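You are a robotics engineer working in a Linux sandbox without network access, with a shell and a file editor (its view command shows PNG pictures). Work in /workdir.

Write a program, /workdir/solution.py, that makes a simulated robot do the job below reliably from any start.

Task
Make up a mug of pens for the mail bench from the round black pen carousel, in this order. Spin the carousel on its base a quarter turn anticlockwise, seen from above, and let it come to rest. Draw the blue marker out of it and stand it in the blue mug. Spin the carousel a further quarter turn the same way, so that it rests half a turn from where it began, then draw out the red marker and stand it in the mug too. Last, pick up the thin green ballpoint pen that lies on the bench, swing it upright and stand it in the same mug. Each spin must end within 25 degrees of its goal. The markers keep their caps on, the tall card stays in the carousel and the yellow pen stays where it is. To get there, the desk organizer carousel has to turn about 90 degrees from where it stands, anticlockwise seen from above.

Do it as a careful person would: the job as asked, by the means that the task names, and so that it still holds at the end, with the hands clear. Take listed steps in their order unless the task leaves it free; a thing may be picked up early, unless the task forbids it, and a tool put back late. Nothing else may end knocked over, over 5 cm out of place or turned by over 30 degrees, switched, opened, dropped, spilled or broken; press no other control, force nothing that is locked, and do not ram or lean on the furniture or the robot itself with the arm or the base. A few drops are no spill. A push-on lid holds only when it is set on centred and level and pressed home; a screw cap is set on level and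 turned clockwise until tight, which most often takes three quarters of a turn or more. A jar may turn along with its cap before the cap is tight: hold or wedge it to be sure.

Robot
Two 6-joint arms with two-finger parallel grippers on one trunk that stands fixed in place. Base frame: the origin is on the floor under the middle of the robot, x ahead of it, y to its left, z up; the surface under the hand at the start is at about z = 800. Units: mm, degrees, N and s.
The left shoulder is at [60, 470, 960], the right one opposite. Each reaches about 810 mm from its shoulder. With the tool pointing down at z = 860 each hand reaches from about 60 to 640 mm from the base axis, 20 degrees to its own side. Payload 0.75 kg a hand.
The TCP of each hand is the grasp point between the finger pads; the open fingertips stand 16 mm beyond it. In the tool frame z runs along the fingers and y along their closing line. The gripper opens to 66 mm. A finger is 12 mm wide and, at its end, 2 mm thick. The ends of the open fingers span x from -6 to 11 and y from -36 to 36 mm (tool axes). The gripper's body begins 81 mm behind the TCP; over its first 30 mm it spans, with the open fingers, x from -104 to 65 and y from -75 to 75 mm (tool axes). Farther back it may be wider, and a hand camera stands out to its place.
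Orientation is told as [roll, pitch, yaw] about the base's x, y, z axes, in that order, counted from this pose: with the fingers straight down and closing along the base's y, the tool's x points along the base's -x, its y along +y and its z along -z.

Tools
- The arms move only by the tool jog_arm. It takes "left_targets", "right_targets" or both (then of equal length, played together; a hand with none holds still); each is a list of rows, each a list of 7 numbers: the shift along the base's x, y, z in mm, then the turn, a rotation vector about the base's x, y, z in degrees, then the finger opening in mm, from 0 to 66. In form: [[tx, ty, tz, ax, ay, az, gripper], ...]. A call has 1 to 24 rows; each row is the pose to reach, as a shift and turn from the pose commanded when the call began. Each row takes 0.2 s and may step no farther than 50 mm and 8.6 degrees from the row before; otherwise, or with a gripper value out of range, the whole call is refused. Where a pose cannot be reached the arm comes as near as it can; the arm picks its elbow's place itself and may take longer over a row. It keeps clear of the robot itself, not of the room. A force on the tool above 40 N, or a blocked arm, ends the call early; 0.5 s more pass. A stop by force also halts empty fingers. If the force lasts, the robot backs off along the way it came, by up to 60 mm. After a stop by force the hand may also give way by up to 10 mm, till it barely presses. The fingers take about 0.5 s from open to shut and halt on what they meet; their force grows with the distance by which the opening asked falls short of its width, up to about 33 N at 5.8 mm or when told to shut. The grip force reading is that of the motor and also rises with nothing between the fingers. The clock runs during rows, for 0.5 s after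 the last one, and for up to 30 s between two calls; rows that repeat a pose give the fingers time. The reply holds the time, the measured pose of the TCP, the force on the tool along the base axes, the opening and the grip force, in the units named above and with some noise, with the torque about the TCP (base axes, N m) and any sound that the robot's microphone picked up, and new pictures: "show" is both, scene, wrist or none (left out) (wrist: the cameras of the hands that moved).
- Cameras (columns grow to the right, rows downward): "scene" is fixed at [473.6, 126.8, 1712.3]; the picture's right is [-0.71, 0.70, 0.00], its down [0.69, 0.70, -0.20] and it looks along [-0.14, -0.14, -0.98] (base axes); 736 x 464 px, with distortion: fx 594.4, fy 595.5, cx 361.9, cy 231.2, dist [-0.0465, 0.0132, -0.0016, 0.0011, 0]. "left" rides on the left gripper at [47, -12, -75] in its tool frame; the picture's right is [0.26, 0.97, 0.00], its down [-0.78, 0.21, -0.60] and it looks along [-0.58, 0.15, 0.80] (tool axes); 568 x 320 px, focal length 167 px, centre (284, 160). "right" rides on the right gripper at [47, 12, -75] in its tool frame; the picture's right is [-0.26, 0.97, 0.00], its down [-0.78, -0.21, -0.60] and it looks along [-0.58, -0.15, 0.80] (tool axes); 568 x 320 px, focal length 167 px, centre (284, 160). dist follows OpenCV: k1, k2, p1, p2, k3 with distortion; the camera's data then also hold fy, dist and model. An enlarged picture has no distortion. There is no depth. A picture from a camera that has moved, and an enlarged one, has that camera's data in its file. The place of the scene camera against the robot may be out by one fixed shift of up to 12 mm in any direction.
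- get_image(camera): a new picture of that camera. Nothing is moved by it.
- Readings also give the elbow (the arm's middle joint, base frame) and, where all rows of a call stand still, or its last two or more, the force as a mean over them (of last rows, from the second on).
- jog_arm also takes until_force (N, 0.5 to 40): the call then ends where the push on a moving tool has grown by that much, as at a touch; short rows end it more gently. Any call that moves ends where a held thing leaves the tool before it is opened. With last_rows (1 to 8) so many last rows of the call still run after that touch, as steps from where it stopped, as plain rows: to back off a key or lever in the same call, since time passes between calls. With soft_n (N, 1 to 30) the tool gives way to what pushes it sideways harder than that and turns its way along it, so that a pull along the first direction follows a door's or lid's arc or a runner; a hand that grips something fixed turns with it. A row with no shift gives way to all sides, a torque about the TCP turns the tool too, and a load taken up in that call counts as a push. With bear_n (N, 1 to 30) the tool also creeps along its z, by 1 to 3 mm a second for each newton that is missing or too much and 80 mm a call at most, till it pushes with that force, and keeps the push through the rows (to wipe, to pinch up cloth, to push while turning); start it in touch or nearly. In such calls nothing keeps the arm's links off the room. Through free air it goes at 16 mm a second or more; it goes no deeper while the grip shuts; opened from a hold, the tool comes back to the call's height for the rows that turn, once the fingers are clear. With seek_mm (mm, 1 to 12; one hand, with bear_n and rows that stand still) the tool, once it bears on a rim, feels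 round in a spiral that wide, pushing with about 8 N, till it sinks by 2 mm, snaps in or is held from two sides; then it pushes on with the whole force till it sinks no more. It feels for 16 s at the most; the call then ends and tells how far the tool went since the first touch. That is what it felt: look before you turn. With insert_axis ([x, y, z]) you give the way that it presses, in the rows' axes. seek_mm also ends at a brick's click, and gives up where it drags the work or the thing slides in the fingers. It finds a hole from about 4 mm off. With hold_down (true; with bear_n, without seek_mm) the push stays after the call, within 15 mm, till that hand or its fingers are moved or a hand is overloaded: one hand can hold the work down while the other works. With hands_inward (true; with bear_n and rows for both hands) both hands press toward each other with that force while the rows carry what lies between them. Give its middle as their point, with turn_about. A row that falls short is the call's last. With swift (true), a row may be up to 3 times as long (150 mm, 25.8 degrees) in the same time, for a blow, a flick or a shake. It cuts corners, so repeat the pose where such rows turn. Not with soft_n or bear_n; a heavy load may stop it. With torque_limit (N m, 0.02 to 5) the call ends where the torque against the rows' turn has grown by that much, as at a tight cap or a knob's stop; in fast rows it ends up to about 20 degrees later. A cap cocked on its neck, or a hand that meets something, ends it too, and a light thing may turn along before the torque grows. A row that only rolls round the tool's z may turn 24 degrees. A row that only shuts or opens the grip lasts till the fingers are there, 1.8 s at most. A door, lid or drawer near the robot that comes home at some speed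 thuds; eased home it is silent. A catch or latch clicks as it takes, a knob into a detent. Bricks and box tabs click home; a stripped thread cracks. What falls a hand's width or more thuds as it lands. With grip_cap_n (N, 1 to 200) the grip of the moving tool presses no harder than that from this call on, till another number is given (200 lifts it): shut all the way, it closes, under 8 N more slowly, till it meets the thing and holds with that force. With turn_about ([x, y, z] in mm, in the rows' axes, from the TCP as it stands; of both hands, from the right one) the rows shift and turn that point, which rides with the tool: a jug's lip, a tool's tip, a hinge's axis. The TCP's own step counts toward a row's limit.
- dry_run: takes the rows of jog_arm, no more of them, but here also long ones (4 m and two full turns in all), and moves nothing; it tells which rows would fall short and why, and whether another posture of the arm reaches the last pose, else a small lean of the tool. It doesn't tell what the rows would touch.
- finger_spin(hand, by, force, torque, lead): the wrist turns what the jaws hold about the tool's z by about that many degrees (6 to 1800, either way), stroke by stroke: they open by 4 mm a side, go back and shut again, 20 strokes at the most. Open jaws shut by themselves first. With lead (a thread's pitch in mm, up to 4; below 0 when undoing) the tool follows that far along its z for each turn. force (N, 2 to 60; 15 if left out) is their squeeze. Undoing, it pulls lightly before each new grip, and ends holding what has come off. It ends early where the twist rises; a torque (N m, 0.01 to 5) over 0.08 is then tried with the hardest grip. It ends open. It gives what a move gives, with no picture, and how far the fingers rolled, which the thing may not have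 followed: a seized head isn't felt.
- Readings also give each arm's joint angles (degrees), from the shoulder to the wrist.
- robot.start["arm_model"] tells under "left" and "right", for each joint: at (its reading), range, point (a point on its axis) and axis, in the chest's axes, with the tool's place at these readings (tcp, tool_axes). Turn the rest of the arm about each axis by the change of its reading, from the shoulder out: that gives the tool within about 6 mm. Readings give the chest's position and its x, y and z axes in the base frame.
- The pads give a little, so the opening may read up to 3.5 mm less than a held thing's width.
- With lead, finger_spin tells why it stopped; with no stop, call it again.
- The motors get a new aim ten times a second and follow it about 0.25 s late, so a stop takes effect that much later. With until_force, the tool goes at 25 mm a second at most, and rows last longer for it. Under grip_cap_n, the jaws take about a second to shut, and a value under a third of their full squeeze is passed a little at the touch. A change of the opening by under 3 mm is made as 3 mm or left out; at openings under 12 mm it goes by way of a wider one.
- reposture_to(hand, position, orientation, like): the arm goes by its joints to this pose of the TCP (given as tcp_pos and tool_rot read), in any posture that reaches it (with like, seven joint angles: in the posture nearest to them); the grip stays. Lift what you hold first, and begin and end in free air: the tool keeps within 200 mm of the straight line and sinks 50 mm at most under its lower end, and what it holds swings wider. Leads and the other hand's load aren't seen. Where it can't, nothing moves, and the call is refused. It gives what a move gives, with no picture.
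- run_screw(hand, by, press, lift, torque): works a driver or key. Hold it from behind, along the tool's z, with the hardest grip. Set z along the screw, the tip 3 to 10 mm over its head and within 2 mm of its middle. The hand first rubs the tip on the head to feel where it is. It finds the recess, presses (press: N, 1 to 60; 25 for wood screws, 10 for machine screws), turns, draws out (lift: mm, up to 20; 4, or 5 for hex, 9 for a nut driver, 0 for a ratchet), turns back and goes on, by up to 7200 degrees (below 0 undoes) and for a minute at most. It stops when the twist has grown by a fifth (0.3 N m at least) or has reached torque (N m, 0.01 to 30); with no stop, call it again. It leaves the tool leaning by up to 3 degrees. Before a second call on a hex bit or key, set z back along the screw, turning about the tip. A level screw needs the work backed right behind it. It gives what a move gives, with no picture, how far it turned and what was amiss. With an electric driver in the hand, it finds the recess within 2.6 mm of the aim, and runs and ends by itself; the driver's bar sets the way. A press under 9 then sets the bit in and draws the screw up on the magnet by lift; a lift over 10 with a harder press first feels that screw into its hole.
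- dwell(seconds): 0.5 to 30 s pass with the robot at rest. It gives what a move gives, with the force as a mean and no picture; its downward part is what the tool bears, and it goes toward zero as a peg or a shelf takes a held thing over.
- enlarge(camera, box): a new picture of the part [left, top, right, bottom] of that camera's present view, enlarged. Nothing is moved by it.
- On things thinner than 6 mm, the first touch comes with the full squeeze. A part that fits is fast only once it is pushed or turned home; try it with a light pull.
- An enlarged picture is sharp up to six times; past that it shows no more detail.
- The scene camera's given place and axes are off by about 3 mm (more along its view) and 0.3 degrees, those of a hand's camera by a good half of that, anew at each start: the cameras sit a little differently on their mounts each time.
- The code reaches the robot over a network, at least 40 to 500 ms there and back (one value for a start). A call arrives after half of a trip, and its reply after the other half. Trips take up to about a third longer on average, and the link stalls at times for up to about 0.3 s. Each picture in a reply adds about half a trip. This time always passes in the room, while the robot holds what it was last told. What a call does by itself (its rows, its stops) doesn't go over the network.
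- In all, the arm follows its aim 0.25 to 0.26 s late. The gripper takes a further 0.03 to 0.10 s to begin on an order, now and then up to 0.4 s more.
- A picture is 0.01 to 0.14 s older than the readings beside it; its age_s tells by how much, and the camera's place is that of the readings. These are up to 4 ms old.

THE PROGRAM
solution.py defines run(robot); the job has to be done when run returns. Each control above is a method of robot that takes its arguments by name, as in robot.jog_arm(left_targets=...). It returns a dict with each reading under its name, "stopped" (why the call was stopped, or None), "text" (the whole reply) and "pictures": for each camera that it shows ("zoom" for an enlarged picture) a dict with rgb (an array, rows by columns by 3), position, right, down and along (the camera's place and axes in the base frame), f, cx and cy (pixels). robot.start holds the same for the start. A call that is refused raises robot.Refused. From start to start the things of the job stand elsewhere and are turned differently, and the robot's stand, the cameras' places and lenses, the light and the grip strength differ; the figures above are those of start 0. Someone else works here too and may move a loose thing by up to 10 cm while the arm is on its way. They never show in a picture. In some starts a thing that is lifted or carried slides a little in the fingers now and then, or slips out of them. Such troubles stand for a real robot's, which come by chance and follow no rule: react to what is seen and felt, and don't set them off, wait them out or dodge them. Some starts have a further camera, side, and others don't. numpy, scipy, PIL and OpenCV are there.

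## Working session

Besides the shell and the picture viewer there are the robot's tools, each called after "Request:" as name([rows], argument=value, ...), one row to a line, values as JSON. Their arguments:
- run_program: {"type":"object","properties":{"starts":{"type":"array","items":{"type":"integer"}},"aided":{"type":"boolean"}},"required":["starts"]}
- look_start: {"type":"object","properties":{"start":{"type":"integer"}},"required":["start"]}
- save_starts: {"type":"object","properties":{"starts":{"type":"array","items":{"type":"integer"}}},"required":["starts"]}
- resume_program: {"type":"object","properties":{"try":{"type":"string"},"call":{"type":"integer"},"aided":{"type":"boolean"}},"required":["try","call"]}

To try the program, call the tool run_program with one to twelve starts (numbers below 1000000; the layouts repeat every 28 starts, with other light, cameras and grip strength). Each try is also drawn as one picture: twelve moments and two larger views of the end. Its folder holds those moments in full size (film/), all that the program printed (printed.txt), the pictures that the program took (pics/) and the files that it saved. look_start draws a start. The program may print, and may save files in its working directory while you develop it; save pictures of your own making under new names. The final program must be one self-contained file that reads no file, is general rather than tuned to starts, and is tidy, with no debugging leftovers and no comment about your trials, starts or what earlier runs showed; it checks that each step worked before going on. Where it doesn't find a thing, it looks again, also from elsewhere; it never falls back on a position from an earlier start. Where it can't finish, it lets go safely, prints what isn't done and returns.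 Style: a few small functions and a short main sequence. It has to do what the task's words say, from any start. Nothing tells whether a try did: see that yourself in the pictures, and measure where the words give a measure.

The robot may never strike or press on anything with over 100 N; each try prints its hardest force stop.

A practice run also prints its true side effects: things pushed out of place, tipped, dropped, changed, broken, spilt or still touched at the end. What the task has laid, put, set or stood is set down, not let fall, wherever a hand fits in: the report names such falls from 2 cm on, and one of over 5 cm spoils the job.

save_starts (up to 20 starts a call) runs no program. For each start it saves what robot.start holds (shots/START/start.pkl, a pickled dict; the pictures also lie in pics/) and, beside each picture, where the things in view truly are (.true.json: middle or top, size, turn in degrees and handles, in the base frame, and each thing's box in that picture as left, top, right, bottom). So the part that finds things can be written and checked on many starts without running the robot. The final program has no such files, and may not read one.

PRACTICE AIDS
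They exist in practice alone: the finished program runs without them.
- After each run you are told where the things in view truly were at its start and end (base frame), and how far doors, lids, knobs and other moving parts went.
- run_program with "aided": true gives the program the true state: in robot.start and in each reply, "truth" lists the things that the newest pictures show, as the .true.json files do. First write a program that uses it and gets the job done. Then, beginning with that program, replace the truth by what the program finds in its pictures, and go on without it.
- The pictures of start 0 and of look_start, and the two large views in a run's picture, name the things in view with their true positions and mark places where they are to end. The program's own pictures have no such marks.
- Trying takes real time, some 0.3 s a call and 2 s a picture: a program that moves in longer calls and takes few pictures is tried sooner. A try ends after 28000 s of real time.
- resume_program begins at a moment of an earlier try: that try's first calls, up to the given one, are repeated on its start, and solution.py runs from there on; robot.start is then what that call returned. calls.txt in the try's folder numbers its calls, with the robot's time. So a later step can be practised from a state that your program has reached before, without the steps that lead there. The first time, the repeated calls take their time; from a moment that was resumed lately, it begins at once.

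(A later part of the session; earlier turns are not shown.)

Request:
run_program(starts=[601195,768934,783644,43182,847854,990024,969034,565644,518479,279289,159226,6800])

```text
start 601195: the program ran to its end; ended at 369 s after 244 calls; force stops 0; side effects: none; picture: runs/026_start601195/film.png
truly, at the start (base frame, mm): desk organizer carousel middle [558.0, 19.0, 900.0], turned to 0.0 degrees (shut 0.0, open 360.0); marker pen middle [590.0, 110.0, 914.0], turned 180.0 degrees; mug top [418.0, 343.0, 807.0], turned -173.0 degrees; marker pen middle [560.0, -70.0, 914.0], turned 180.0 degrees; ballpoint pen middle [301.0, 222.0, 805.0], turned 78.0 degrees; rate chart middle [499.0, 20.0, 999.0], turned 90.0 degrees; ballpoint pen middle [297.0, -55.0, 805.0], turned -180.0 degrees; marker cap middle [590.0, 110.0, 1001.0], turned 180.0 degrees; mug middle [400.0, 341.0, 847.0], turned -173.0 degrees; marker cap middle [560.0, -70.0, 1001.0], turned 180.0 degrees; desk organizer middle [530.0, 20.0, 810.0], turned 90.0 degrees; mail bench middle drawer middle [441.0, 50.0, 675.0], slid to 0.0 (shut 0.0, open 357.0); clipped report middle [590.0, 360.0, 801.0], turned -180.0 degrees; parcel middle [600.0, -240.0, 830.0], turned -94.0 degrees
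truly, at the end (base frame, mm): desk organizer carousel middle [502.0, 19.0, 900.0], turned to 183.8 degrees (shut 0.0, open 360.0); marker pen middle [437.0, 335.0, 886.0], turned -19.0 degrees; mug top [418.0, 343.0, 807.0], turned -173.0 degrees; marker pen middle [439.0, 352.0, 889.0], turned 118.0 degrees; ballpoint pen middle [415.0, 315.0, 877.0], turned -175.0 degrees; marker cap middle [479.0, 344.0, 965.0], turned 118.0 degrees; marker cap middle [482.0, 327.0, 960.0], turned -19.0 degrees; envelope middle [370.0, -450.0, 801.0], turned 90.0 degrees; mug middle [400.0, 340.0, 847.0], turned -173.0 degrees; envelope middle [370.0, 650.0, 801.0], turned 90.0 degrees; weighing dish middle [390.0, -650.0, 821.0], turned 90.0 degrees
truly, parts that move: desk organizer carousel turns from 0 (shut) to 360 (open) degrees: 0 at the start, 0 to 183.8 on the way, 183.8 at the end; mail bench middle drawer slides from 0 (shut) to 357 (open) mm: 0 at the start, 0 to 0 on the way, 0 at the end; postage meter ink cover turns from 0 (shut) to 100 (open) degrees: -0 at the start, -0 to -0 on the way, -0 at the end; postage meter zero key slides from 0 (shut) to 3 (open) mm: -0 at the start, -0 to -0 on the way, -0 at the end; mail bench left drawer slides from 0 (shut) to 357 (open) mm: 0 at the start, 0 to 0 on the way, 0 at the end
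The carousel rests 92 degrees round from where it began.
The blue marker stands in the mug.
The carousel rests 181 degrees round from where it began.
The red marker stands in the mug.
The green pen stands in the mug.
The carousel rests 183 degrees round from where it began.
The job is done.

start 768934: the program ran to its end; ended at 405 s after 269 calls; force stops 0; side effects: none; picture: runs/026_start768934/film.png
truly, at the start (base frame, mm): desk organizer carousel middle [558.0, 19.0, 900.0], turned to 0.0 degrees (shut 0.0, open 360.0); marker pen middle [590.0, 110.0, 914.0], turned 180.0 degrees; mug top [416.0, 359.0, 807.0], turned -57.0 degrees; marker pen middle [560.0, -70.0, 914.0], turned 180.0 degrees; ballpoint pen middle [334.0, 192.0, 805.0], turned -97.0 degrees; rate chart middle [499.0, 20.0, 999.0], turned 90.0 degrees; ballpoint pen middle [297.0, -55.0, 805.0], turned -180.0 degrees; marker cap middle [560.0, -70.0, 1001.0], turned 180.0 degrees; mug middle [426.0, 344.0, 847.0], turned -57.0 degrees; marker cap middle [590.0, 110.0, 1001.0], turned 180.0 degrees; desk organizer middle [530.0, 20.0, 810.0], turned 90.0 degrees; parcel middle [600.0, -240.0, 830.0], turned -94.0 degrees; clipped report middle [590.0, 360.0, 801.0], turned -180.0 degrees; mail bench middle drawer middle [441.0, 50.0, 675.0], slid to 0.0 (shut 0.0, open 357.0); envelope middle [370.0, -450.0, 801.0], turned 90.0 degrees
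truly, at the end (base frame, mm): desk organizer carousel middle [502.0, 23.0, 900.0], turned to 175.5 degrees (shut 0.0, open 360.0); marker pen middle [435.0, 364.0, 886.0], turned -36.0 degrees; mug top [416.0, 359.0, 807.0], turned -57.0 degrees; marker pen middle [437.0, 347.0, 890.0], turned 70.0 degrees; ballpoint pen middle [425.0, 376.0, 871.0], turned 9.0 degrees; marker cap middle [475.0, 353.0, 968.0], turned 70.0 degrees; marker cap middle [480.0, 372.0, 961.0], turned -36.0 degrees; envelope middle [370.0, -450.0, 801.0], turned 90.0 degrees; mug middle [426.0, 344.0, 847.0], turned -57.0 degrees; envelope middle [370.0, 650.0, 801.0], turned 90.0 degrees; weighing dish middle [390.0, -650.0, 821.0], turned 90.0 degrees; parcel middle [610.0, -420.0, 835.0], turned -84.0 degrees
truly, parts that move: desk organizer carousel turns from 0 (shut) to 360 (open) degrees: 0 at the start, 0 to 175.5 on the way, 175.5 at the end; mail bench middle drawer slides from 0 (shut) to 357 (open) mm: 0 at the start, 0 to 0 on the way, 0 at the end; postage meter ink cover turns from 0 (shut) to 100 (open) degrees: -0 at the start, -0 to -0 on the way, -0 at the end; postage meter start key slides from 0 (shut) to 3 (open) mm: -0 at the start, -0 to -0 on the way, -0 at the end; postage meter zero key slides from 0 (shut) to 3 (open) mm: -0 at the start, -0 to -0 on the way, -0 at the end; mail bench left drawer slides from 0 (shut) to 357 (open) mm: 0 at the start, 0 to 0 on the way, 0 at the end
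The carousel rests 93 degrees round from where it began.
The blue marker stands in the mug.
The carousel rests 176 degrees round from where it began.
The red marker stands in the mug.
The green pen stands in the mug.
The carousel rests 176 degrees round from where it began.
The job is done.

start 783644: the program ran to its end; ended at 420 s after 240 calls; force stops 0; side effects: none; picture: runs/026_start783644/film.png
truly, at the start (base frame, mm): desk organizer carousel middle [558.0, -31.0, 900.0], turned to 0.0 degrees (shut 0.0, open 360.0); marker pen middle [590.0, 60.0, 914.0], turned -180.0 degrees; mug top [423.0, 259.0, 807.0], turned -73.0 degrees; marker pen middle [560.0, -120.0, 914.0], turned -180.0 degrees; ballpoint pen middle [296.0, 22.0, 805.0], turned -92.0 degrees; mug middle [428.0, 242.0, 847.0], turned -73.0 degrees; weighing dish middle [390.0, -700.0, 821.0], turned 90.0 degrees; marker cap middle [590.0, 60.0, 1001.0], turned -180.0 degrees; rate chart middle [499.0, -30.0, 999.0], turned 90.0 degrees; open mailing carton middle [390.0, -880.0, 835.0], turned -90.0 degrees; envelope middle [370.0, -500.0, 801.0], turned 90.0 degrees; clipped report middle [590.0, 310.0, 801.0], turned -180.0 degrees; seed packet middle [600.0, -750.0, 801.0], turned -94.0 degrees; seed packet middle [600.0, -660.0, 801.0], turned -90.0 degrees; desk organizer middle [530.0, -30.0, 810.0], turned 90.0 degrees; seed packet middle [600.0, -840.0, 801.0], turned -86.0 degrees
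truly, at the end (base frame, mm): desk organizer carousel middle [502.0, -31.0, 900.0], turned to 184.3 degrees (shut 0.0, open 360.0); marker pen middle [445.0, 261.0, 886.0], turned -38.0 degrees; mug top [425.0, 261.0, 807.0], turned -78.0 degrees; marker pen middle [443.0, 245.0, 891.0], turned 60.0 degrees; ballpoint pen middle [416.0, 274.0, 877.0], turned -94.0 degrees; envelope middle [370.0, -500.0, 801.0], turned 90.0 degrees; marker cap middle [479.0, 247.0, 970.0], turned 60.0 degrees; marker cap middle [491.0, 264.0, 960.0], turned -38.0 degrees; envelope middle [370.0, 600.0, 801.0], turned 90.0 degrees; mug middle [429.0, 244.0, 847.0], turned -78.0 degrees; ballpoint pen middle [297.0, -105.0, 805.0], turned -180.0 degrees; weighing dish middle [390.0, -700.0, 821.0], turned 90.0 degrees; parcel middle [610.0, -470.0, 835.0], turned -84.0 degrees
truly, parts that move: desk organizer carousel turns from 0 (shut) to 360 (open) degrees: 0 at the start, 0 to 184.3 on the way, 184.3 at the end; postage meter clear key slides from 0 (shut) to 3 (open) mm: -0 at the start, -0 to -0 on the way, -0 at the end; postage meter ink cover turns from 0 (shut) to 100 (open) degrees: -0 at the start, -0 to -0 on the way, -0 at the end; postage meter start key slides from 0 (shut) to 3 (open) mm: -0 at the start, -0 to -0 on the way, -0 at the end; postage meter zero key slides from 0 (shut) to 3 (open) mm: -0 at the start, -0 to -0 on the way, -0 at the end; mail bench left drawer slides from 0 (shut) to 357 (open) mm: 0 at the start, 0 to 0 on the way, 0 at the end
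The carousel rests 93 degrees round from where it began.
The blue marker stands in the mug.
The carousel rests 186 degrees round from where it began.
The red marker stands in the mug.
The green pen stands in the mug.
The carousel rests 185 degrees round from where it began.
The job is done.

start 43182: the program ran to its end; ended at 353 s after 237 calls; force stops 0; side effects: none; picture: runs/026_start43182/film.png
truly, at the start (base frame, mm): desk organizer carousel middle [558.0, 19.0, 900.0], turned to 0.0 degrees (shut 0.0, open 360.0); marker pen middle [590.0, 110.0, 914.0], turned -180.0 degrees; mug top [438.0, 286.0, 807.0], turned -78.0 degrees; marker pen middle [560.0, -70.0, 914.0], turned -180.0 degrees; ballpoint pen middle [292.0, 258.0, 805.0], turned 98.0 degrees; weighing dish middle [390.0, -650.0, 821.0], turned 90.0 degrees; rate chart middle [499.0, 20.0, 999.0], turned 90.0 degrees; open mailing carton middle [390.0, -830.0, 835.0], turned -90.0 degrees; mug middle [442.0, 269.0, 847.0], turned -78.0 degrees; marker cap middle [590.0, 110.0, 1001.0], turned -180.0 degrees; envelope middle [370.0, -450.0, 801.0], turned 90.0 degrees; seed packet middle [600.0, -700.0, 801.0], turned -94.0 degrees; seed packet middle [600.0, -610.0, 801.0], turned -90.0 degrees; ballpoint pen middle [297.0, -55.0, 805.0], turned -180.0 degrees; marker cap middle [560.0, -70.0, 1001.0], turned -180.0 degrees; seed packet middle [600.0, -790.0, 801.0], turned -86.0 degrees
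truly, at the end (base frame, mm): desk organizer carousel middle [502.0, 18.0, 900.0], turned to 186.0 degrees (shut 0.0, open 360.0); marker pen middle [460.0, 298.0, 890.0], turned -49.0 degrees; mug top [438.0, 286.0, 807.0], turned -78.0 degrees; marker pen middle [457.0, 274.0, 887.0], turned 88.0 degrees; ballpoint pen middle [427.0, 292.0, 877.0], turned -87.0 degrees; envelope middle [370.0, -450.0, 801.0], turned 90.0 degrees; marker cap middle [496.0, 289.0, 968.0], turned -49.0 degrees; marker cap middle [500.0, 271.0, 963.0], turned 88.0 degrees; envelope middle [370.0, 650.0, 801.0], turned 90.0 degrees; mug middle [442.0, 269.0, 847.0], turned -78.0 degrees; weighing dish middle [390.0, -650.0, 821.0], turned 90.0 degrees; parcel middle [610.0, -420.0, 835.0], turned -84.0 degrees
truly, parts that move: desk organizer carousel turns from 0 (shut) to 360 (open) degrees: 0 at the start, 0 to 186 on the way, 186 at the end; postal scale tare key slides from 0 (shut) to 3 (open) mm: -0 at the start, -0 to -0 on the way, -0 at the end; postage meter clear key slides from 0 (shut) to 3 (open) mm: -0 at the start, -0 to -0 on the way, -0 at the end; postage meter zero key slides from 0 (shut) to 3 (open) mm: -0 at the start, -0 to -0 on the way, -0 at the end; postage meter ink cover turns from 0 (shut) to 100 (open) degrees: -0 at the start, -0 to -0 on the way, -0 at the end; postage meter start key slides from 0 (shut) to 3 (open) mm: -0 at the start, -0 to -0 on the way, -0 at the end; mail bench left drawer slides from 0 (shut) to 357 (open) mm: 0 at the start, 0 to 0 on the way, 0 at the end
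The carousel rests 90 degrees round from where it began.
The blue marker stands in the mug.
The carousel rests 185 degrees round from where it began.
The red marker stands in the mug.
The green pen stands in the mug.
The carousel rests 186 degrees round from where it began.
The job is done.

start 847854: the program ran to its end; ended at 431 s after 231 calls; force stops 0; side effects: none; picture: runs/026_start847854/film.png
truly, at the start (base frame, mm): desk organizer carousel middle [558.0, -31.0, 900.0], turned to 0.0 degrees (shut 0.0, open 360.0); marker pen middle [590.0, 60.0, 914.0], turned 180.0 degrees; mug top [368.0, 263.0, 807.0], turned 125.0 degrees; marker pen middle [560.0, -120.0, 914.0], turned 180.0 degrees; ballpoint pen middle [304.0, -8.0, 805.0], turned 68.0 degrees; weighing dish middle [390.0, -700.0, 821.0], turned 90.0 degrees; rate chart middle [499.0, -30.0, 999.0], turned 90.0 degrees; open mailing carton middle [390.0, -880.0, 835.0], turned -90.0 degrees; mug middle [358.0, 278.0, 847.0], turned 125.0 degrees; envelope middle [370.0, -500.0, 801.0], turned 90.0 degrees; marker cap middle [590.0, 60.0, 1001.0], turned 180.0 degrees; ballpoint pen middle [297.0, -105.0, 805.0], turned -180.0 degrees; seed packet middle [600.0, -750.0, 801.0], turned -94.0 degrees; seed packet middle [600.0, -660.0, 801.0], turned -90.0 degrees; marker cap middle [560.0, -120.0, 1001.0], turned 180.0 degrees; seed packet middle [600.0, -840.0, 801.0], turned -86.0 degrees
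truly, at the end (base frame, mm): desk organizer carousel middle [502.0, -29.0, 900.0], turned to 179.2 degrees (shut 0.0, open 360.0); marker pen middle [389.0, 269.0, 888.0], turned -65.0 degrees; marker pen middle [386.0, 252.0, 887.0], turned 61.0 degrees; ballpoint pen middle [375.0, 239.0, 874.0], turned -11.0 degrees; marker cap middle [430.0, 259.0, 965.0], turned -65.0 degrees; marker cap middle [430.0, 240.0, 961.0], turned 61.0 degrees; envelope middle [370.0, -500.0, 801.0], turned 90.0 degrees; envelope middle [370.0, 600.0, 801.0], turned 90.0 degrees; mug middle [358.0, 278.0, 847.0], turned 125.0 degrees; ballpoint pen middle [297.0, -105.0, 805.0], turned -180.0 degrees; weighing dish middle [390.0, -700.0, 821.0], turned 90.0 degrees
truly, parts that move: desk organizer carousel turns from 0 (shut) to 360 (open) degrees: 0 at the start, 0 to 179.2 on the way, 179.2 at the end; mail bench middle drawer slides from 0 (shut) to 357 (open) mm: 0 at the start, 0 to 0 on the way, 0 at the end; postage meter ink cover turns from 0 (shut) to 100 (open) degrees: -0 at the start, -0 to -0 on the way, -0 at the end; postage meter start key slides from 0 (shut) to 3 (open) mm: -0 at the start, -0 to -0 on the way, -0 at the end; postage meter zero key slides from 0 (shut) to 3 (open) mm: -0 at the start, -0 to -0 on the way, -0 at the end; postage meter clear key slides from 0 (shut) to 3 (open) mm: -0 at the start, -0 to -0 on the way, -0 at the end; mail bench left drawer slides from 0 (shut) to 357 (open) mm: 0 at the start, 0 to 0 on the way, 0 at the end
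The carousel rests 91 degrees round from where it began.
The blue marker stands in the mug.
The carousel rests 180 degrees round from where it began.
The red marker stands in the mug.
The green pen stands in the mug.
The carousel rests 181 degrees round from where it began.
The job is done.

start 990024: the program ran to its end; ended at 398 s after 251 calls; force stops 0; side effects: none; picture: runs/026_start990024/film.png
truly, at the start (base frame, mm): desk organizer carousel middle [558.0, -31.0, 900.0], turned to 0.0 degrees (shut 0.0, open 360.0); marker pen middle [590.0, 60.0, 914.0], turned -180.0 degrees; mug top [393.0, 208.0, 807.0], turned -16.0 degrees; marker pen middle [560.0, -120.0, 914.0], turned -180.0 degrees; ballpoint pen middle [315.0, 113.0, 805.0], turned 91.0 degrees; ballpoint pen middle [297.0, -105.0, 805.0], turned -180.0 degrees; rate chart middle [499.0, -30.0, 999.0], turned 90.0 degrees; marker cap middle [560.0, -120.0, 1001.0], turned -180.0 degrees; mug middle [410.0, 203.0, 847.0], turned -16.0 degrees; desk organizer middle [530.0, -30.0, 810.0], turned 90.0 degrees; marker cap middle [590.0, 60.0, 1001.0], turned -180.0 degrees; parcel middle [600.0, -290.0, 830.0], turned -94.0 degrees; mail bench middle drawer middle [441.0, 0.0, 675.0], slid to 0.0 (shut 0.0, open 357.0); envelope middle [370.0, -500.0, 801.0], turned 90.0 degrees
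truly, at the end (base frame, mm): desk organizer carousel middle [502.0, -30.0, 900.0], turned to 181.4 degrees (shut 0.0, open 360.0); marker pen middle [412.0, 213.0, 886.0], turned -61.0 degrees; mug top [393.0, 208.0, 807.0], turned -16.0 degrees; marker pen middle [414.0, 196.0, 890.0], turned 63.0 degrees; ballpoint pen middle [370.0, 207.0, 873.0], turned 67.0 degrees; envelope middle [370.0, -500.0, 801.0], turned 90.0 degrees; marker cap middle [458.0, 221.0, 960.0], turned -61.0 degrees; envelope middle [370.0, 600.0, 801.0], turned 90.0 degrees; marker cap middle [451.0, 204.0, 969.0], turned 63.0 degrees; mug middle [410.0, 203.0, 847.0], turned -16.0 degrees; ballpoint pen middle [297.0, -105.0, 805.0], turned -180.0 degrees; weighing dish middle [390.0, -700.0, 821.0], turned 90.0 degrees
truly, parts that move: desk organizer carousel turns from 0 (shut) to 360 (open) degrees: 0 at the start, 0 to 181.4 on the way, 181.4 at the end; mail bench middle drawer slides from 0 (shut) to 357 (open) mm: 0 at the start, 0 to 0 on the way, 0 at the end; postage meter ink cover turns from 0 (shut) to 100 (open) degrees: -0 at the start, -0 to -0 on the way, -0 at the end; postage meter start key slides from 0 (shut) to 3 (open) mm: -0 at the start, -0 to -0 on the way, -0 at the end; postage meter zero key slides from 0 (shut) to 3 (open) mm: -0 at the start, -0 to -0 on the way, -0 at the end
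The carousel rests 88 degrees round from where it began.
The blue marker stands in the mug.
The carousel rests 186 degrees round from where it began.
The red marker stands in the mug.
The green pen stands in the mug.
The carousel rests 180 degrees round from where it began.
The job is done.

start 969034: the program ran to its end; ended at 401 s after 252 calls; force stops 0; side effects: none; picture: runs/026_start969034/film.png
truly, at the start (base frame, mm): desk organizer carousel middle [608.0, -31.0, 900.0], turned to 0.0 degrees (shut 0.0, open 360.0); marker pen middle [640.0, 60.0, 914.0], turned -180.0 degrees; mug top [414.0, 225.0, 807.0], turned -27.0 degrees; marker pen middle [610.0, -120.0, 914.0], turned -180.0 degrees; ballpoint pen middle [400.0, 100.0, 805.0], turned -180.0 degrees; ballpoint pen middle [347.0, -105.0, 805.0], turned -180.0 degrees; mug middle [430.0, 217.0, 847.0], turned -27.0 degrees; rate chart middle [549.0, -30.0, 999.0], turned 90.0 degrees; marker cap middle [610.0, -120.0, 1001.0], turned -180.0 degrees; marker cap middle [640.0, 60.0, 1001.0], turned -180.0 degrees; desk organizer middle [580.0, -30.0, 810.0], turned 90.0 degrees
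truly, at the end (base frame, mm): desk organizer carousel middle [552.0, -31.0, 900.0], turned to 184.9 degrees (shut 0.0, open 360.0); marker pen middle [432.0, 231.0, 887.0], turned -23.0 degrees; marker pen middle [434.0, 214.0, 890.0], turned 51.0 degrees; ballpoint pen middle [402.0, 212.0, 877.0], turned 50.0 degrees; envelope middle [420.0, -500.0, 801.0], turned 90.0 degrees; marker cap middle [475.0, 229.0, 963.0], turned -23.0 degrees; marker cap middle [471.0, 210.0, 969.0], turned 51.0 degrees; envelope middle [420.0, 600.0, 801.0], turned 90.0 degrees; mug middle [428.0, 216.0, 847.0], turned -24.0 degrees; ballpoint pen middle [347.0, -105.0, 805.0], turned -180.0 degrees
truly, parts that move: desk organizer carousel turns from 0 (shut) to 360 (open) degrees: 0 at the start, 0 to 184.9 on the way, 184.9 at the end; mail bench middle drawer slides from 0 (shut) to 357 (open) mm: 0 at the start, 0 to 0 on the way, 0 at the end; postage meter start key slides from 0 (shut) to 3 (open) mm: -0 at the start, -0 to -0 on the way, -0 at the end; postage meter ink cover turns from 0 (shut) to 100 (open) degrees: -0 at the start, -0 to -0 on the way, -0 at the end; postage meter zero key slides from 0 (shut) to 3 (open) mm: -0 at the start, -0 to -0 on the way, -0 at the end
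The carousel rests 92 degrees round from where it began.
The blue marker stands in the mug.
The carousel rests 184 degrees round from where it began.
The red marker stands in the mug.
The green pen stands in the mug.
The carousel rests 183 degrees round from where it began.
The job is done.

start 565644: the program ran to its end; ended at 404 s after 253 calls; force stops 0; side effects: none; picture: runs/026_start565644/film.png
truly, at the start (base frame, mm): desk organizer carousel middle [608.0, 19.0, 900.0], turned to 0.0 degrees (shut 0.0, open 360.0); marker pen middle [640.0, 110.0, 914.0], turned 180.0 degrees; mug top [421.0, 337.0, 807.0], turned 79.0 degrees; marker pen middle [610.0, -70.0, 914.0], turned 180.0 degrees; ballpoint pen middle [373.0, 245.0, 805.0], turned -167.0 degrees; ballpoint pen middle [347.0, -55.0, 805.0], turned -180.0 degrees; rate chart middle [549.0, 20.0, 999.0], turned 90.0 degrees; marker cap middle [610.0, -70.0, 1001.0], turned 180.0 degrees; desk organizer middle [580.0, 20.0, 810.0], turned 90.0 degrees; mug middle [424.0, 355.0, 847.0], turned 79.0 degrees; marker cap middle [640.0, 110.0, 1001.0], turned 180.0 degrees; mail bench middle drawer middle [491.0, 50.0, 675.0], slid to 0.0 (shut 0.0, open 357.0); parcel middle [650.0, -240.0, 830.0], turned -94.0 degrees; envelope middle [420.0, -450.0, 801.0], turned 90.0 degrees
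truly, at the end (base frame, mm): desk organizer carousel middle [552.0, 21.0, 900.0], turned to 180.1 degrees (shut 0.0, open 360.0); marker pen middle [440.0, 347.0, 887.0], turned -79.0 degrees; mug top [421.0, 337.0, 807.0], turned 79.0 degrees; marker pen middle [443.0, 325.0, 890.0], turned 70.0 degrees; ballpoint pen middle [421.0, 331.0, 874.0], turned 3.0 degrees; marker cap middle [484.0, 351.0, 962.0], turned -79.0 degrees; marker cap middle [480.0, 333.0, 968.0], turned 70.0 degrees; envelope middle [420.0, -450.0, 801.0], turned 90.0 degrees; mug middle [424.0, 355.0, 847.0], turned 79.0 degrees; envelope middle [420.0, 650.0, 801.0], turned 90.0 degrees; weighing dish middle [440.0, -650.0, 821.0], turned 90.0 degrees
truly, parts that move: desk organizer carousel turns from 0 (shut) to 360 (open) degrees: 0 at the start, 0 to 180.1 on the way, 180.1 at the end; mail bench middle drawer slides from 0 (shut) to 357 (open) mm: 0 at the start, 0 to 0 on the way, 0 at the end; mail bench left drawer slides from 0 (shut) to 357 (open) mm: 0 at the start, 0 to 0 on the way, 0 at the end; postage meter ink cover turns from 0 (shut) to 100 (open) degrees: -0 at the start, -0 to -0 on the way, -0 at the end; postage meter start key slides from 0 (shut) to 3 (open) mm: -0 at the start, -0 to -0 on the way, -0 at the end; postage meter zero key slides from 0 (shut) to 3 (open) mm: -0 at the start, -0 to -0 on the way, -0 at the end
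The carousel rests 90 degrees round from where it began.
The blue marker stands in the mug.
The carousel rests 178 degrees round from where it began.
The red marker stands in the mug.
The green pen stands in the mug.
The carousel rests 180 degrees round from where it began.
The job is done.

start 518479: the program ran to its end; ended at 385 s after 235 calls; force stops 0; side effects: none; picture: runs/026_start518479/film.png
truly, at the start (base frame, mm): desk organizer carousel middle [558.0, -31.0, 900.0], turned to 0.0 degrees (shut 0.0, open 360.0); marker pen middle [590.0, 60.0, 914.0], turned -180.0 degrees; mug top [402.0, 252.0, 807.0], turned -55.0 degrees; marker pen middle [560.0, -120.0, 914.0], turned -180.0 degrees; ballpoint pen middle [315.0, 90.0, 805.0], turned 78.0 degrees; mug middle [412.0, 238.0, 847.0], turned -55.0 degrees; rate chart middle [499.0, -30.0, 999.0], turned 90.0 degrees; ballpoint pen middle [297.0, -105.0, 805.0], turned -180.0 degrees; marker cap middle [560.0, -120.0, 1001.0], turned -180.0 degrees; marker cap middle [590.0, 60.0, 1001.0], turned -180.0 degrees; desk organizer middle [530.0, -30.0, 810.0], turned 90.0 degrees; clipped report middle [590.0, 310.0, 801.0], turned -180.0 degrees; parcel middle [600.0, -290.0, 830.0], turned -94.0 degrees; envelope middle [370.0, -500.0, 801.0], turned 90.0 degrees; envelope middle [370.0, 600.0, 801.0], turned 90.0 degrees
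truly, at the end (base frame, mm): desk organizer carousel middle [503.0, -26.0, 900.0], turned to 174.9 degrees (shut 0.0, open 360.0); marker pen middle [422.0, 250.0, 886.0], turned -47.0 degrees; mug top [402.0, 252.0, 807.0], turned -55.0 degrees; marker pen middle [418.0, 233.0, 891.0], turned 51.0 degrees; ballpoint pen middle [421.0, 263.0, 874.0], turned 178.0 degrees; marker cap middle [453.0, 232.0, 971.0], turned 51.0 degrees; envelope middle [370.0, -500.0, 801.0], turned 90.0 degrees; marker cap middle [468.0, 246.0, 960.0], turned -47.0 degrees; envelope middle [370.0, 600.0, 801.0], turned 90.0 degrees; mug middle [412.0, 238.0, 847.0], turned -55.0 degrees; ballpoint pen middle [297.0, -105.0, 805.0], turned -180.0 degrees; weighing dish middle [390.0, -700.0, 821.0], turned 90.0 degrees
truly, parts that move: desk organizer carousel turns from 0 (shut) to 360 (open) degrees: 0 at the start, 0 to 174.9 on the way, 174.9 at the end; postage meter zero key slides from 0 (shut) to 3 (open) mm: -0 at the start, -0 to -0 on the way, -0 at the end; postage meter ink cover turns from 0 (shut) to 100 (open) degrees: -0 at the start, -0 to -0 on the way, -0 at the end; postage meter start key slides from 0 (shut) to 3 (open) mm: -0 at the start, -0 to -0 on the way, -0 at the end; postage meter clear key slides from 0 (shut) to 3 (open) mm: -0 at the start, -0 to -0 on the way, -0 at the end; mail bench middle drawer slides from 0 (shut) to 357 (open) mm: 0 at the start, 0 to 0 on the way, 0 at the end; mail bench left drawer slides from 0 (shut) to 357 (open) mm: 0 at the start, 0 to 0 on the way, 0 at the end
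The carousel rests 90 degrees round from where it began.
The blue marker stands in the mug.
The carousel rests 176 degrees round from where it began.
The red marker stands in the mug.
The green pen stands in the mug.
The carousel rests 173 degrees round from where it began.
The job is done.

start 279289: the program ran to its end; ended at 445 s after 233 calls; force stops 0; side effects: none; picture: runs/026_start279289/film.png
truly, at the start (base frame, mm): desk organizer carousel middle [558.0, -31.0, 900.0], turned to 0.0 degrees (shut 0.0, open 360.0); marker pen middle [590.0, 60.0, 914.0], turned 180.0 degrees; mug top [424.0, 200.0, 807.0], turned 0.0 degrees; marker pen middle [560.0, -120.0, 914.0], turned 180.0 degrees; ballpoint pen middle [276.0, 209.0, 805.0], turned -96.0 degrees; rate chart middle [499.0, -30.0, 999.0], turned 90.0 degrees; ballpoint pen middle [297.0, -105.0, 805.0], turned -180.0 degrees; marker cap middle [560.0, -120.0, 1001.0], turned 180.0 degrees; mug middle [442.0, 200.0, 847.0], turned 0.0 degrees; marker cap middle [590.0, 60.0, 1001.0], turned 180.0 degrees; desk organizer middle [530.0, -30.0, 810.0], turned 90.0 degrees
truly, at the end (base frame, mm): desk organizer carousel middle [502.0, -28.0, 900.0], turned to 177.8 degrees (shut 0.0, open 360.0); marker pen middle [441.0, 212.0, 887.0], turned -38.0 degrees; mug top [424.0, 200.0, 807.0], turned 0.0 degrees; marker pen middle [448.0, 193.0, 891.0], turned 64.0 degrees; ballpoint pen middle [428.0, 177.0, 873.0], turned -18.0 degrees; envelope middle [370.0, -500.0, 801.0], turned 90.0 degrees; envelope middle [370.0, 600.0, 801.0], turned 90.0 degrees; marker cap middle [484.0, 224.0, 962.0], turned -38.0 degrees; marker cap middle [478.0, 209.0, 972.0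], turned 64.0 degrees; ballpoint pen middle [297.0, -105.0, 805.0], turned -180.0 degrees; weighing dish middle [390.0, -700.0, 821.0], turned 90.0 degrees; mug middle [442.0, 200.0, 847.0], turned 0.0 degrees
truly, parts that move: desk organizer carousel turns from 0 (shut) to 360 (open) degrees: 0 at the start, 0 to 177.8 on the way, 177.8 at the end; mail bench middle drawer slides from 0 (shut) to 357 (open) mm: 0 at the start, 0 to 0 on the way, 0 at the end; postage meter zero key slides from 0 (shut) to 3 (open) mm: -0 at the start, -0 to -0 on the way, -0 at the end; postage meter clear key slides from 0 (shut) to 3 (open) mm: -0 at the start, -0 to -0 on the way, -0 at the end; postage meter ink cover turns from 0 (shut) to 100 (open) degrees: -0 at the start, -0 to -0 on the way, -0 at the end; postage meter start key slides from 0 (shut) to 3 (open) mm: -0 at the start, -0 to -0 on the way, -0 at the end
The carousel rests 90 degrees round from where it began.
The blue marker stands in the mug.
The carousel rests 176 degrees round from where it began.
The red marker stands in the mug.
The green pen stands in the mug.
The carousel rests 180 degrees round from where it began.
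The job is done.

start 159226: the program ran to its end; ended at 394 s after 234 calls; force stops 0; side effects: none; picture: runs/026_start159226/film.png
truly, at the start (base frame, mm): desk organizer carousel middle [608.0, -31.0, 900.0], turned to 0.0 degrees (shut 0.0, open 360.0); marker pen middle [640.0, 60.0, 914.0], turned 180.0 degrees; mug top [505.0, 286.0, 807.0], turned 163.0 degrees; marker pen middle [610.0, -120.0, 914.0], turned 180.0 degrees; ballpoint pen middle [330.0, 144.0, 805.0], turned 105.0 degrees; ballpoint pen middle [347.0, -105.0, 805.0], turned -180.0 degrees; rate chart middle [549.0, -30.0, 999.0], turned 90.0 degrees; marker cap middle [610.0, -120.0, 1001.0], turned 180.0 degrees; mug middle [488.0, 291.0, 847.0], turned 163.0 degrees; desk organizer middle [580.0, -30.0, 810.0], turned 90.0 degrees; marker cap middle [640.0, 60.0, 1001.0], turned 180.0 degrees; mail bench middle drawer middle [491.0, 0.0, 675.0], slid to 0.0 (shut 0.0, open 357.0); parcel middle [650.0, -290.0, 830.0], turned -94.0 degrees; clipped report middle [640.0, 310.0, 801.0], turned -180.0 degrees
truly, at the end (base frame, mm): desk organizer carousel middle [552.0, -30.0, 900.0], turned to 180.7 degrees (shut 0.0, open 360.0); marker pen middle [523.0, 277.0, 886.0], turned -64.0 degrees; mug top [505.0, 286.0, 807.0], turned 164.0 degrees; marker pen middle [527.0, 294.0, 888.0], turned 67.0 degrees; ballpoint pen middle [514.0, 265.0, 874.0], turned -11.0 degrees; envelope middle [420.0, -500.0, 801.0], turned 90.0 degrees; envelope middle [420.0, 600.0, 801.0], turned 90.0 degrees; marker cap middle [567.0, 284.0, 965.0], turned 67.0 degrees; marker cap middle [567.0, 265.0, 961.0], turned -64.0 degrees; mug middle [488.0, 291.0, 847.0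], turned 164.0 degrees; ballpoint pen middle [347.0, -105.0, 805.0], turned -180.0 degrees
truly, parts that move: desk organizer carousel turns from 0 (shut) to 360 (open) degrees: 0 at the start, 0 to 180.7 on the way, 180.7 at the end; mail bench middle drawer slides from 0 (shut) to 357 (open) mm: 0 at the start, 0 to 0 on the way, 0 at the end; postage meter zero key slides from 0 (shut) to 3 (open) mm: -0 at the start, -0 to -0 on the way, -0 at the end; postage meter clear key slides from 0 (shut) to 3 (open) mm: -0 at the start, -0 to -0 on the way, -0 at the end; postage meter ink cover turns from 0 (shut) to 100 (open) degrees: -0 at the start, -0 to -0 on the way, -0 at the end; postage meter start key slides from 0 (shut) to 3 (open) mm: -0 at the start, -0 to -0 on the way, -0 at the end; mail bench left drawer slides from 0 (shut) to 357 (open) mm: 0 at the start, 0 to 0 on the way, 0 at the end
The carousel rests 88 degrees round from where it began.
The blue marker stands in the mug.
The carousel rests 181 degrees round from where it began.
The red marker stands in the mug.
The green pen stands in the mug.
The carousel rests 177 degrees round from where it began.
The job is done.

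start 6800: the program ran to its end; ended at 374 s after 236 calls; force stops 0; side effects: none; picture: runs/026_start6800/film.png
truly, at the start (base frame, mm): desk organizer carousel middle [558.0, -31.0, 900.0], turned to 0.0 degrees (shut 0.0, open 360.0); marker pen middle [590.0, 60.0, 914.0], turned 180.0 degrees; mug top [414.0, 240.0, 807.0], turned 75.0 degrees; marker pen middle [560.0, -120.0, 914.0], turned 180.0 degrees; ballpoint pen middle [343.0, 139.0, 805.0], turned 92.0 degrees; rate chart middle [499.0, -30.0, 999.0], turned 90.0 degrees; ballpoint pen middle [297.0, -105.0, 805.0], turned -180.0 degrees; marker cap middle [560.0, -120.0, 1001.0], turned 180.0 degrees; mug middle [419.0, 257.0, 847.0], turned 75.0 degrees; desk organizer middle [530.0, -30.0, 810.0], turned 90.0 degrees; marker cap middle [590.0, 60.0, 1001.0], turned 180.0 degrees; parcel middle [600.0, -290.0, 830.0], turned -94.0 degrees; mail bench middle drawer middle [441.0, 0.0, 675.0], slid to 0.0 (shut 0.0, open 357.0); envelope middle [370.0, -500.0, 801.0], turned 90.0 degrees; clipped report middle [590.0, 310.0, 801.0], turned -180.0 degrees
truly, at the end (base frame, mm): desk organizer carousel middle [502.0, -29.0, 900.0], turned to 179.4 degrees (shut 0.0, open 360.0); marker pen middle [434.0, 239.0, 886.0], turned -66.0 degrees; mug top [414.0, 240.0, 807.0], turned 75.0 degrees; marker pen middle [432.0, 223.0, 890.0], turned 46.0 degrees; ballpoint pen middle [400.0, 254.0, 877.0], turned 177.0 degrees; envelope middle [370.0, -500.0, 801.0], turned 90.0 degrees; marker cap middle [468.0, 223.0, 970.0], turned 46.0 degrees; marker cap middle [480.0, 238.0, 960.0], turned -66.0 degrees; envelope middle [370.0, 600.0, 801.0], turned 90.0 degrees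; mug middle [419.0, 257.0, 847.0], turned 75.0 degrees; ballpoint pen middle [297.0, -105.0, 805.0], turned -180.0 degrees; weighing dish middle [390.0, -700.0, 821.0], turned 90.0 degrees; parcel middle [610.0, -470.0, 835.0], turned -84.0 degrees
truly, parts that move: desk organizer carousel turns from 0 (shut) to 360 (open) degrees: 0 at the start, 0 to 179.4 on the way, 179.4 at the end; mail bench middle drawer slides from 0 (shut) to 357 (open) mm: 0 at the start, 0 to 0 on the way, 0 at the end; postage meter ink cover turns from 0 (shut) to 100 (open) degrees: -0 at the start, -0 to -0 on the way, -0 at the end; postage meter start key slides from 0 (shut) to 3 (open) mm: -0 at the start, -0 to -0 on the way, -0 at the end; mail bench left drawer slides from 0 (shut) to 357 (open) mm: 0 at the start, 0 to 0 on the way, 0 at the end
The carousel rests 89 degrees round from where it began.
The blue marker stands in the mug.
The carousel rests 180 degrees round from where it began.
The red marker stands in the mug.
The green pen stands in the mug.
The carousel rests 176 degrees round from where it began.
The job is done.
```

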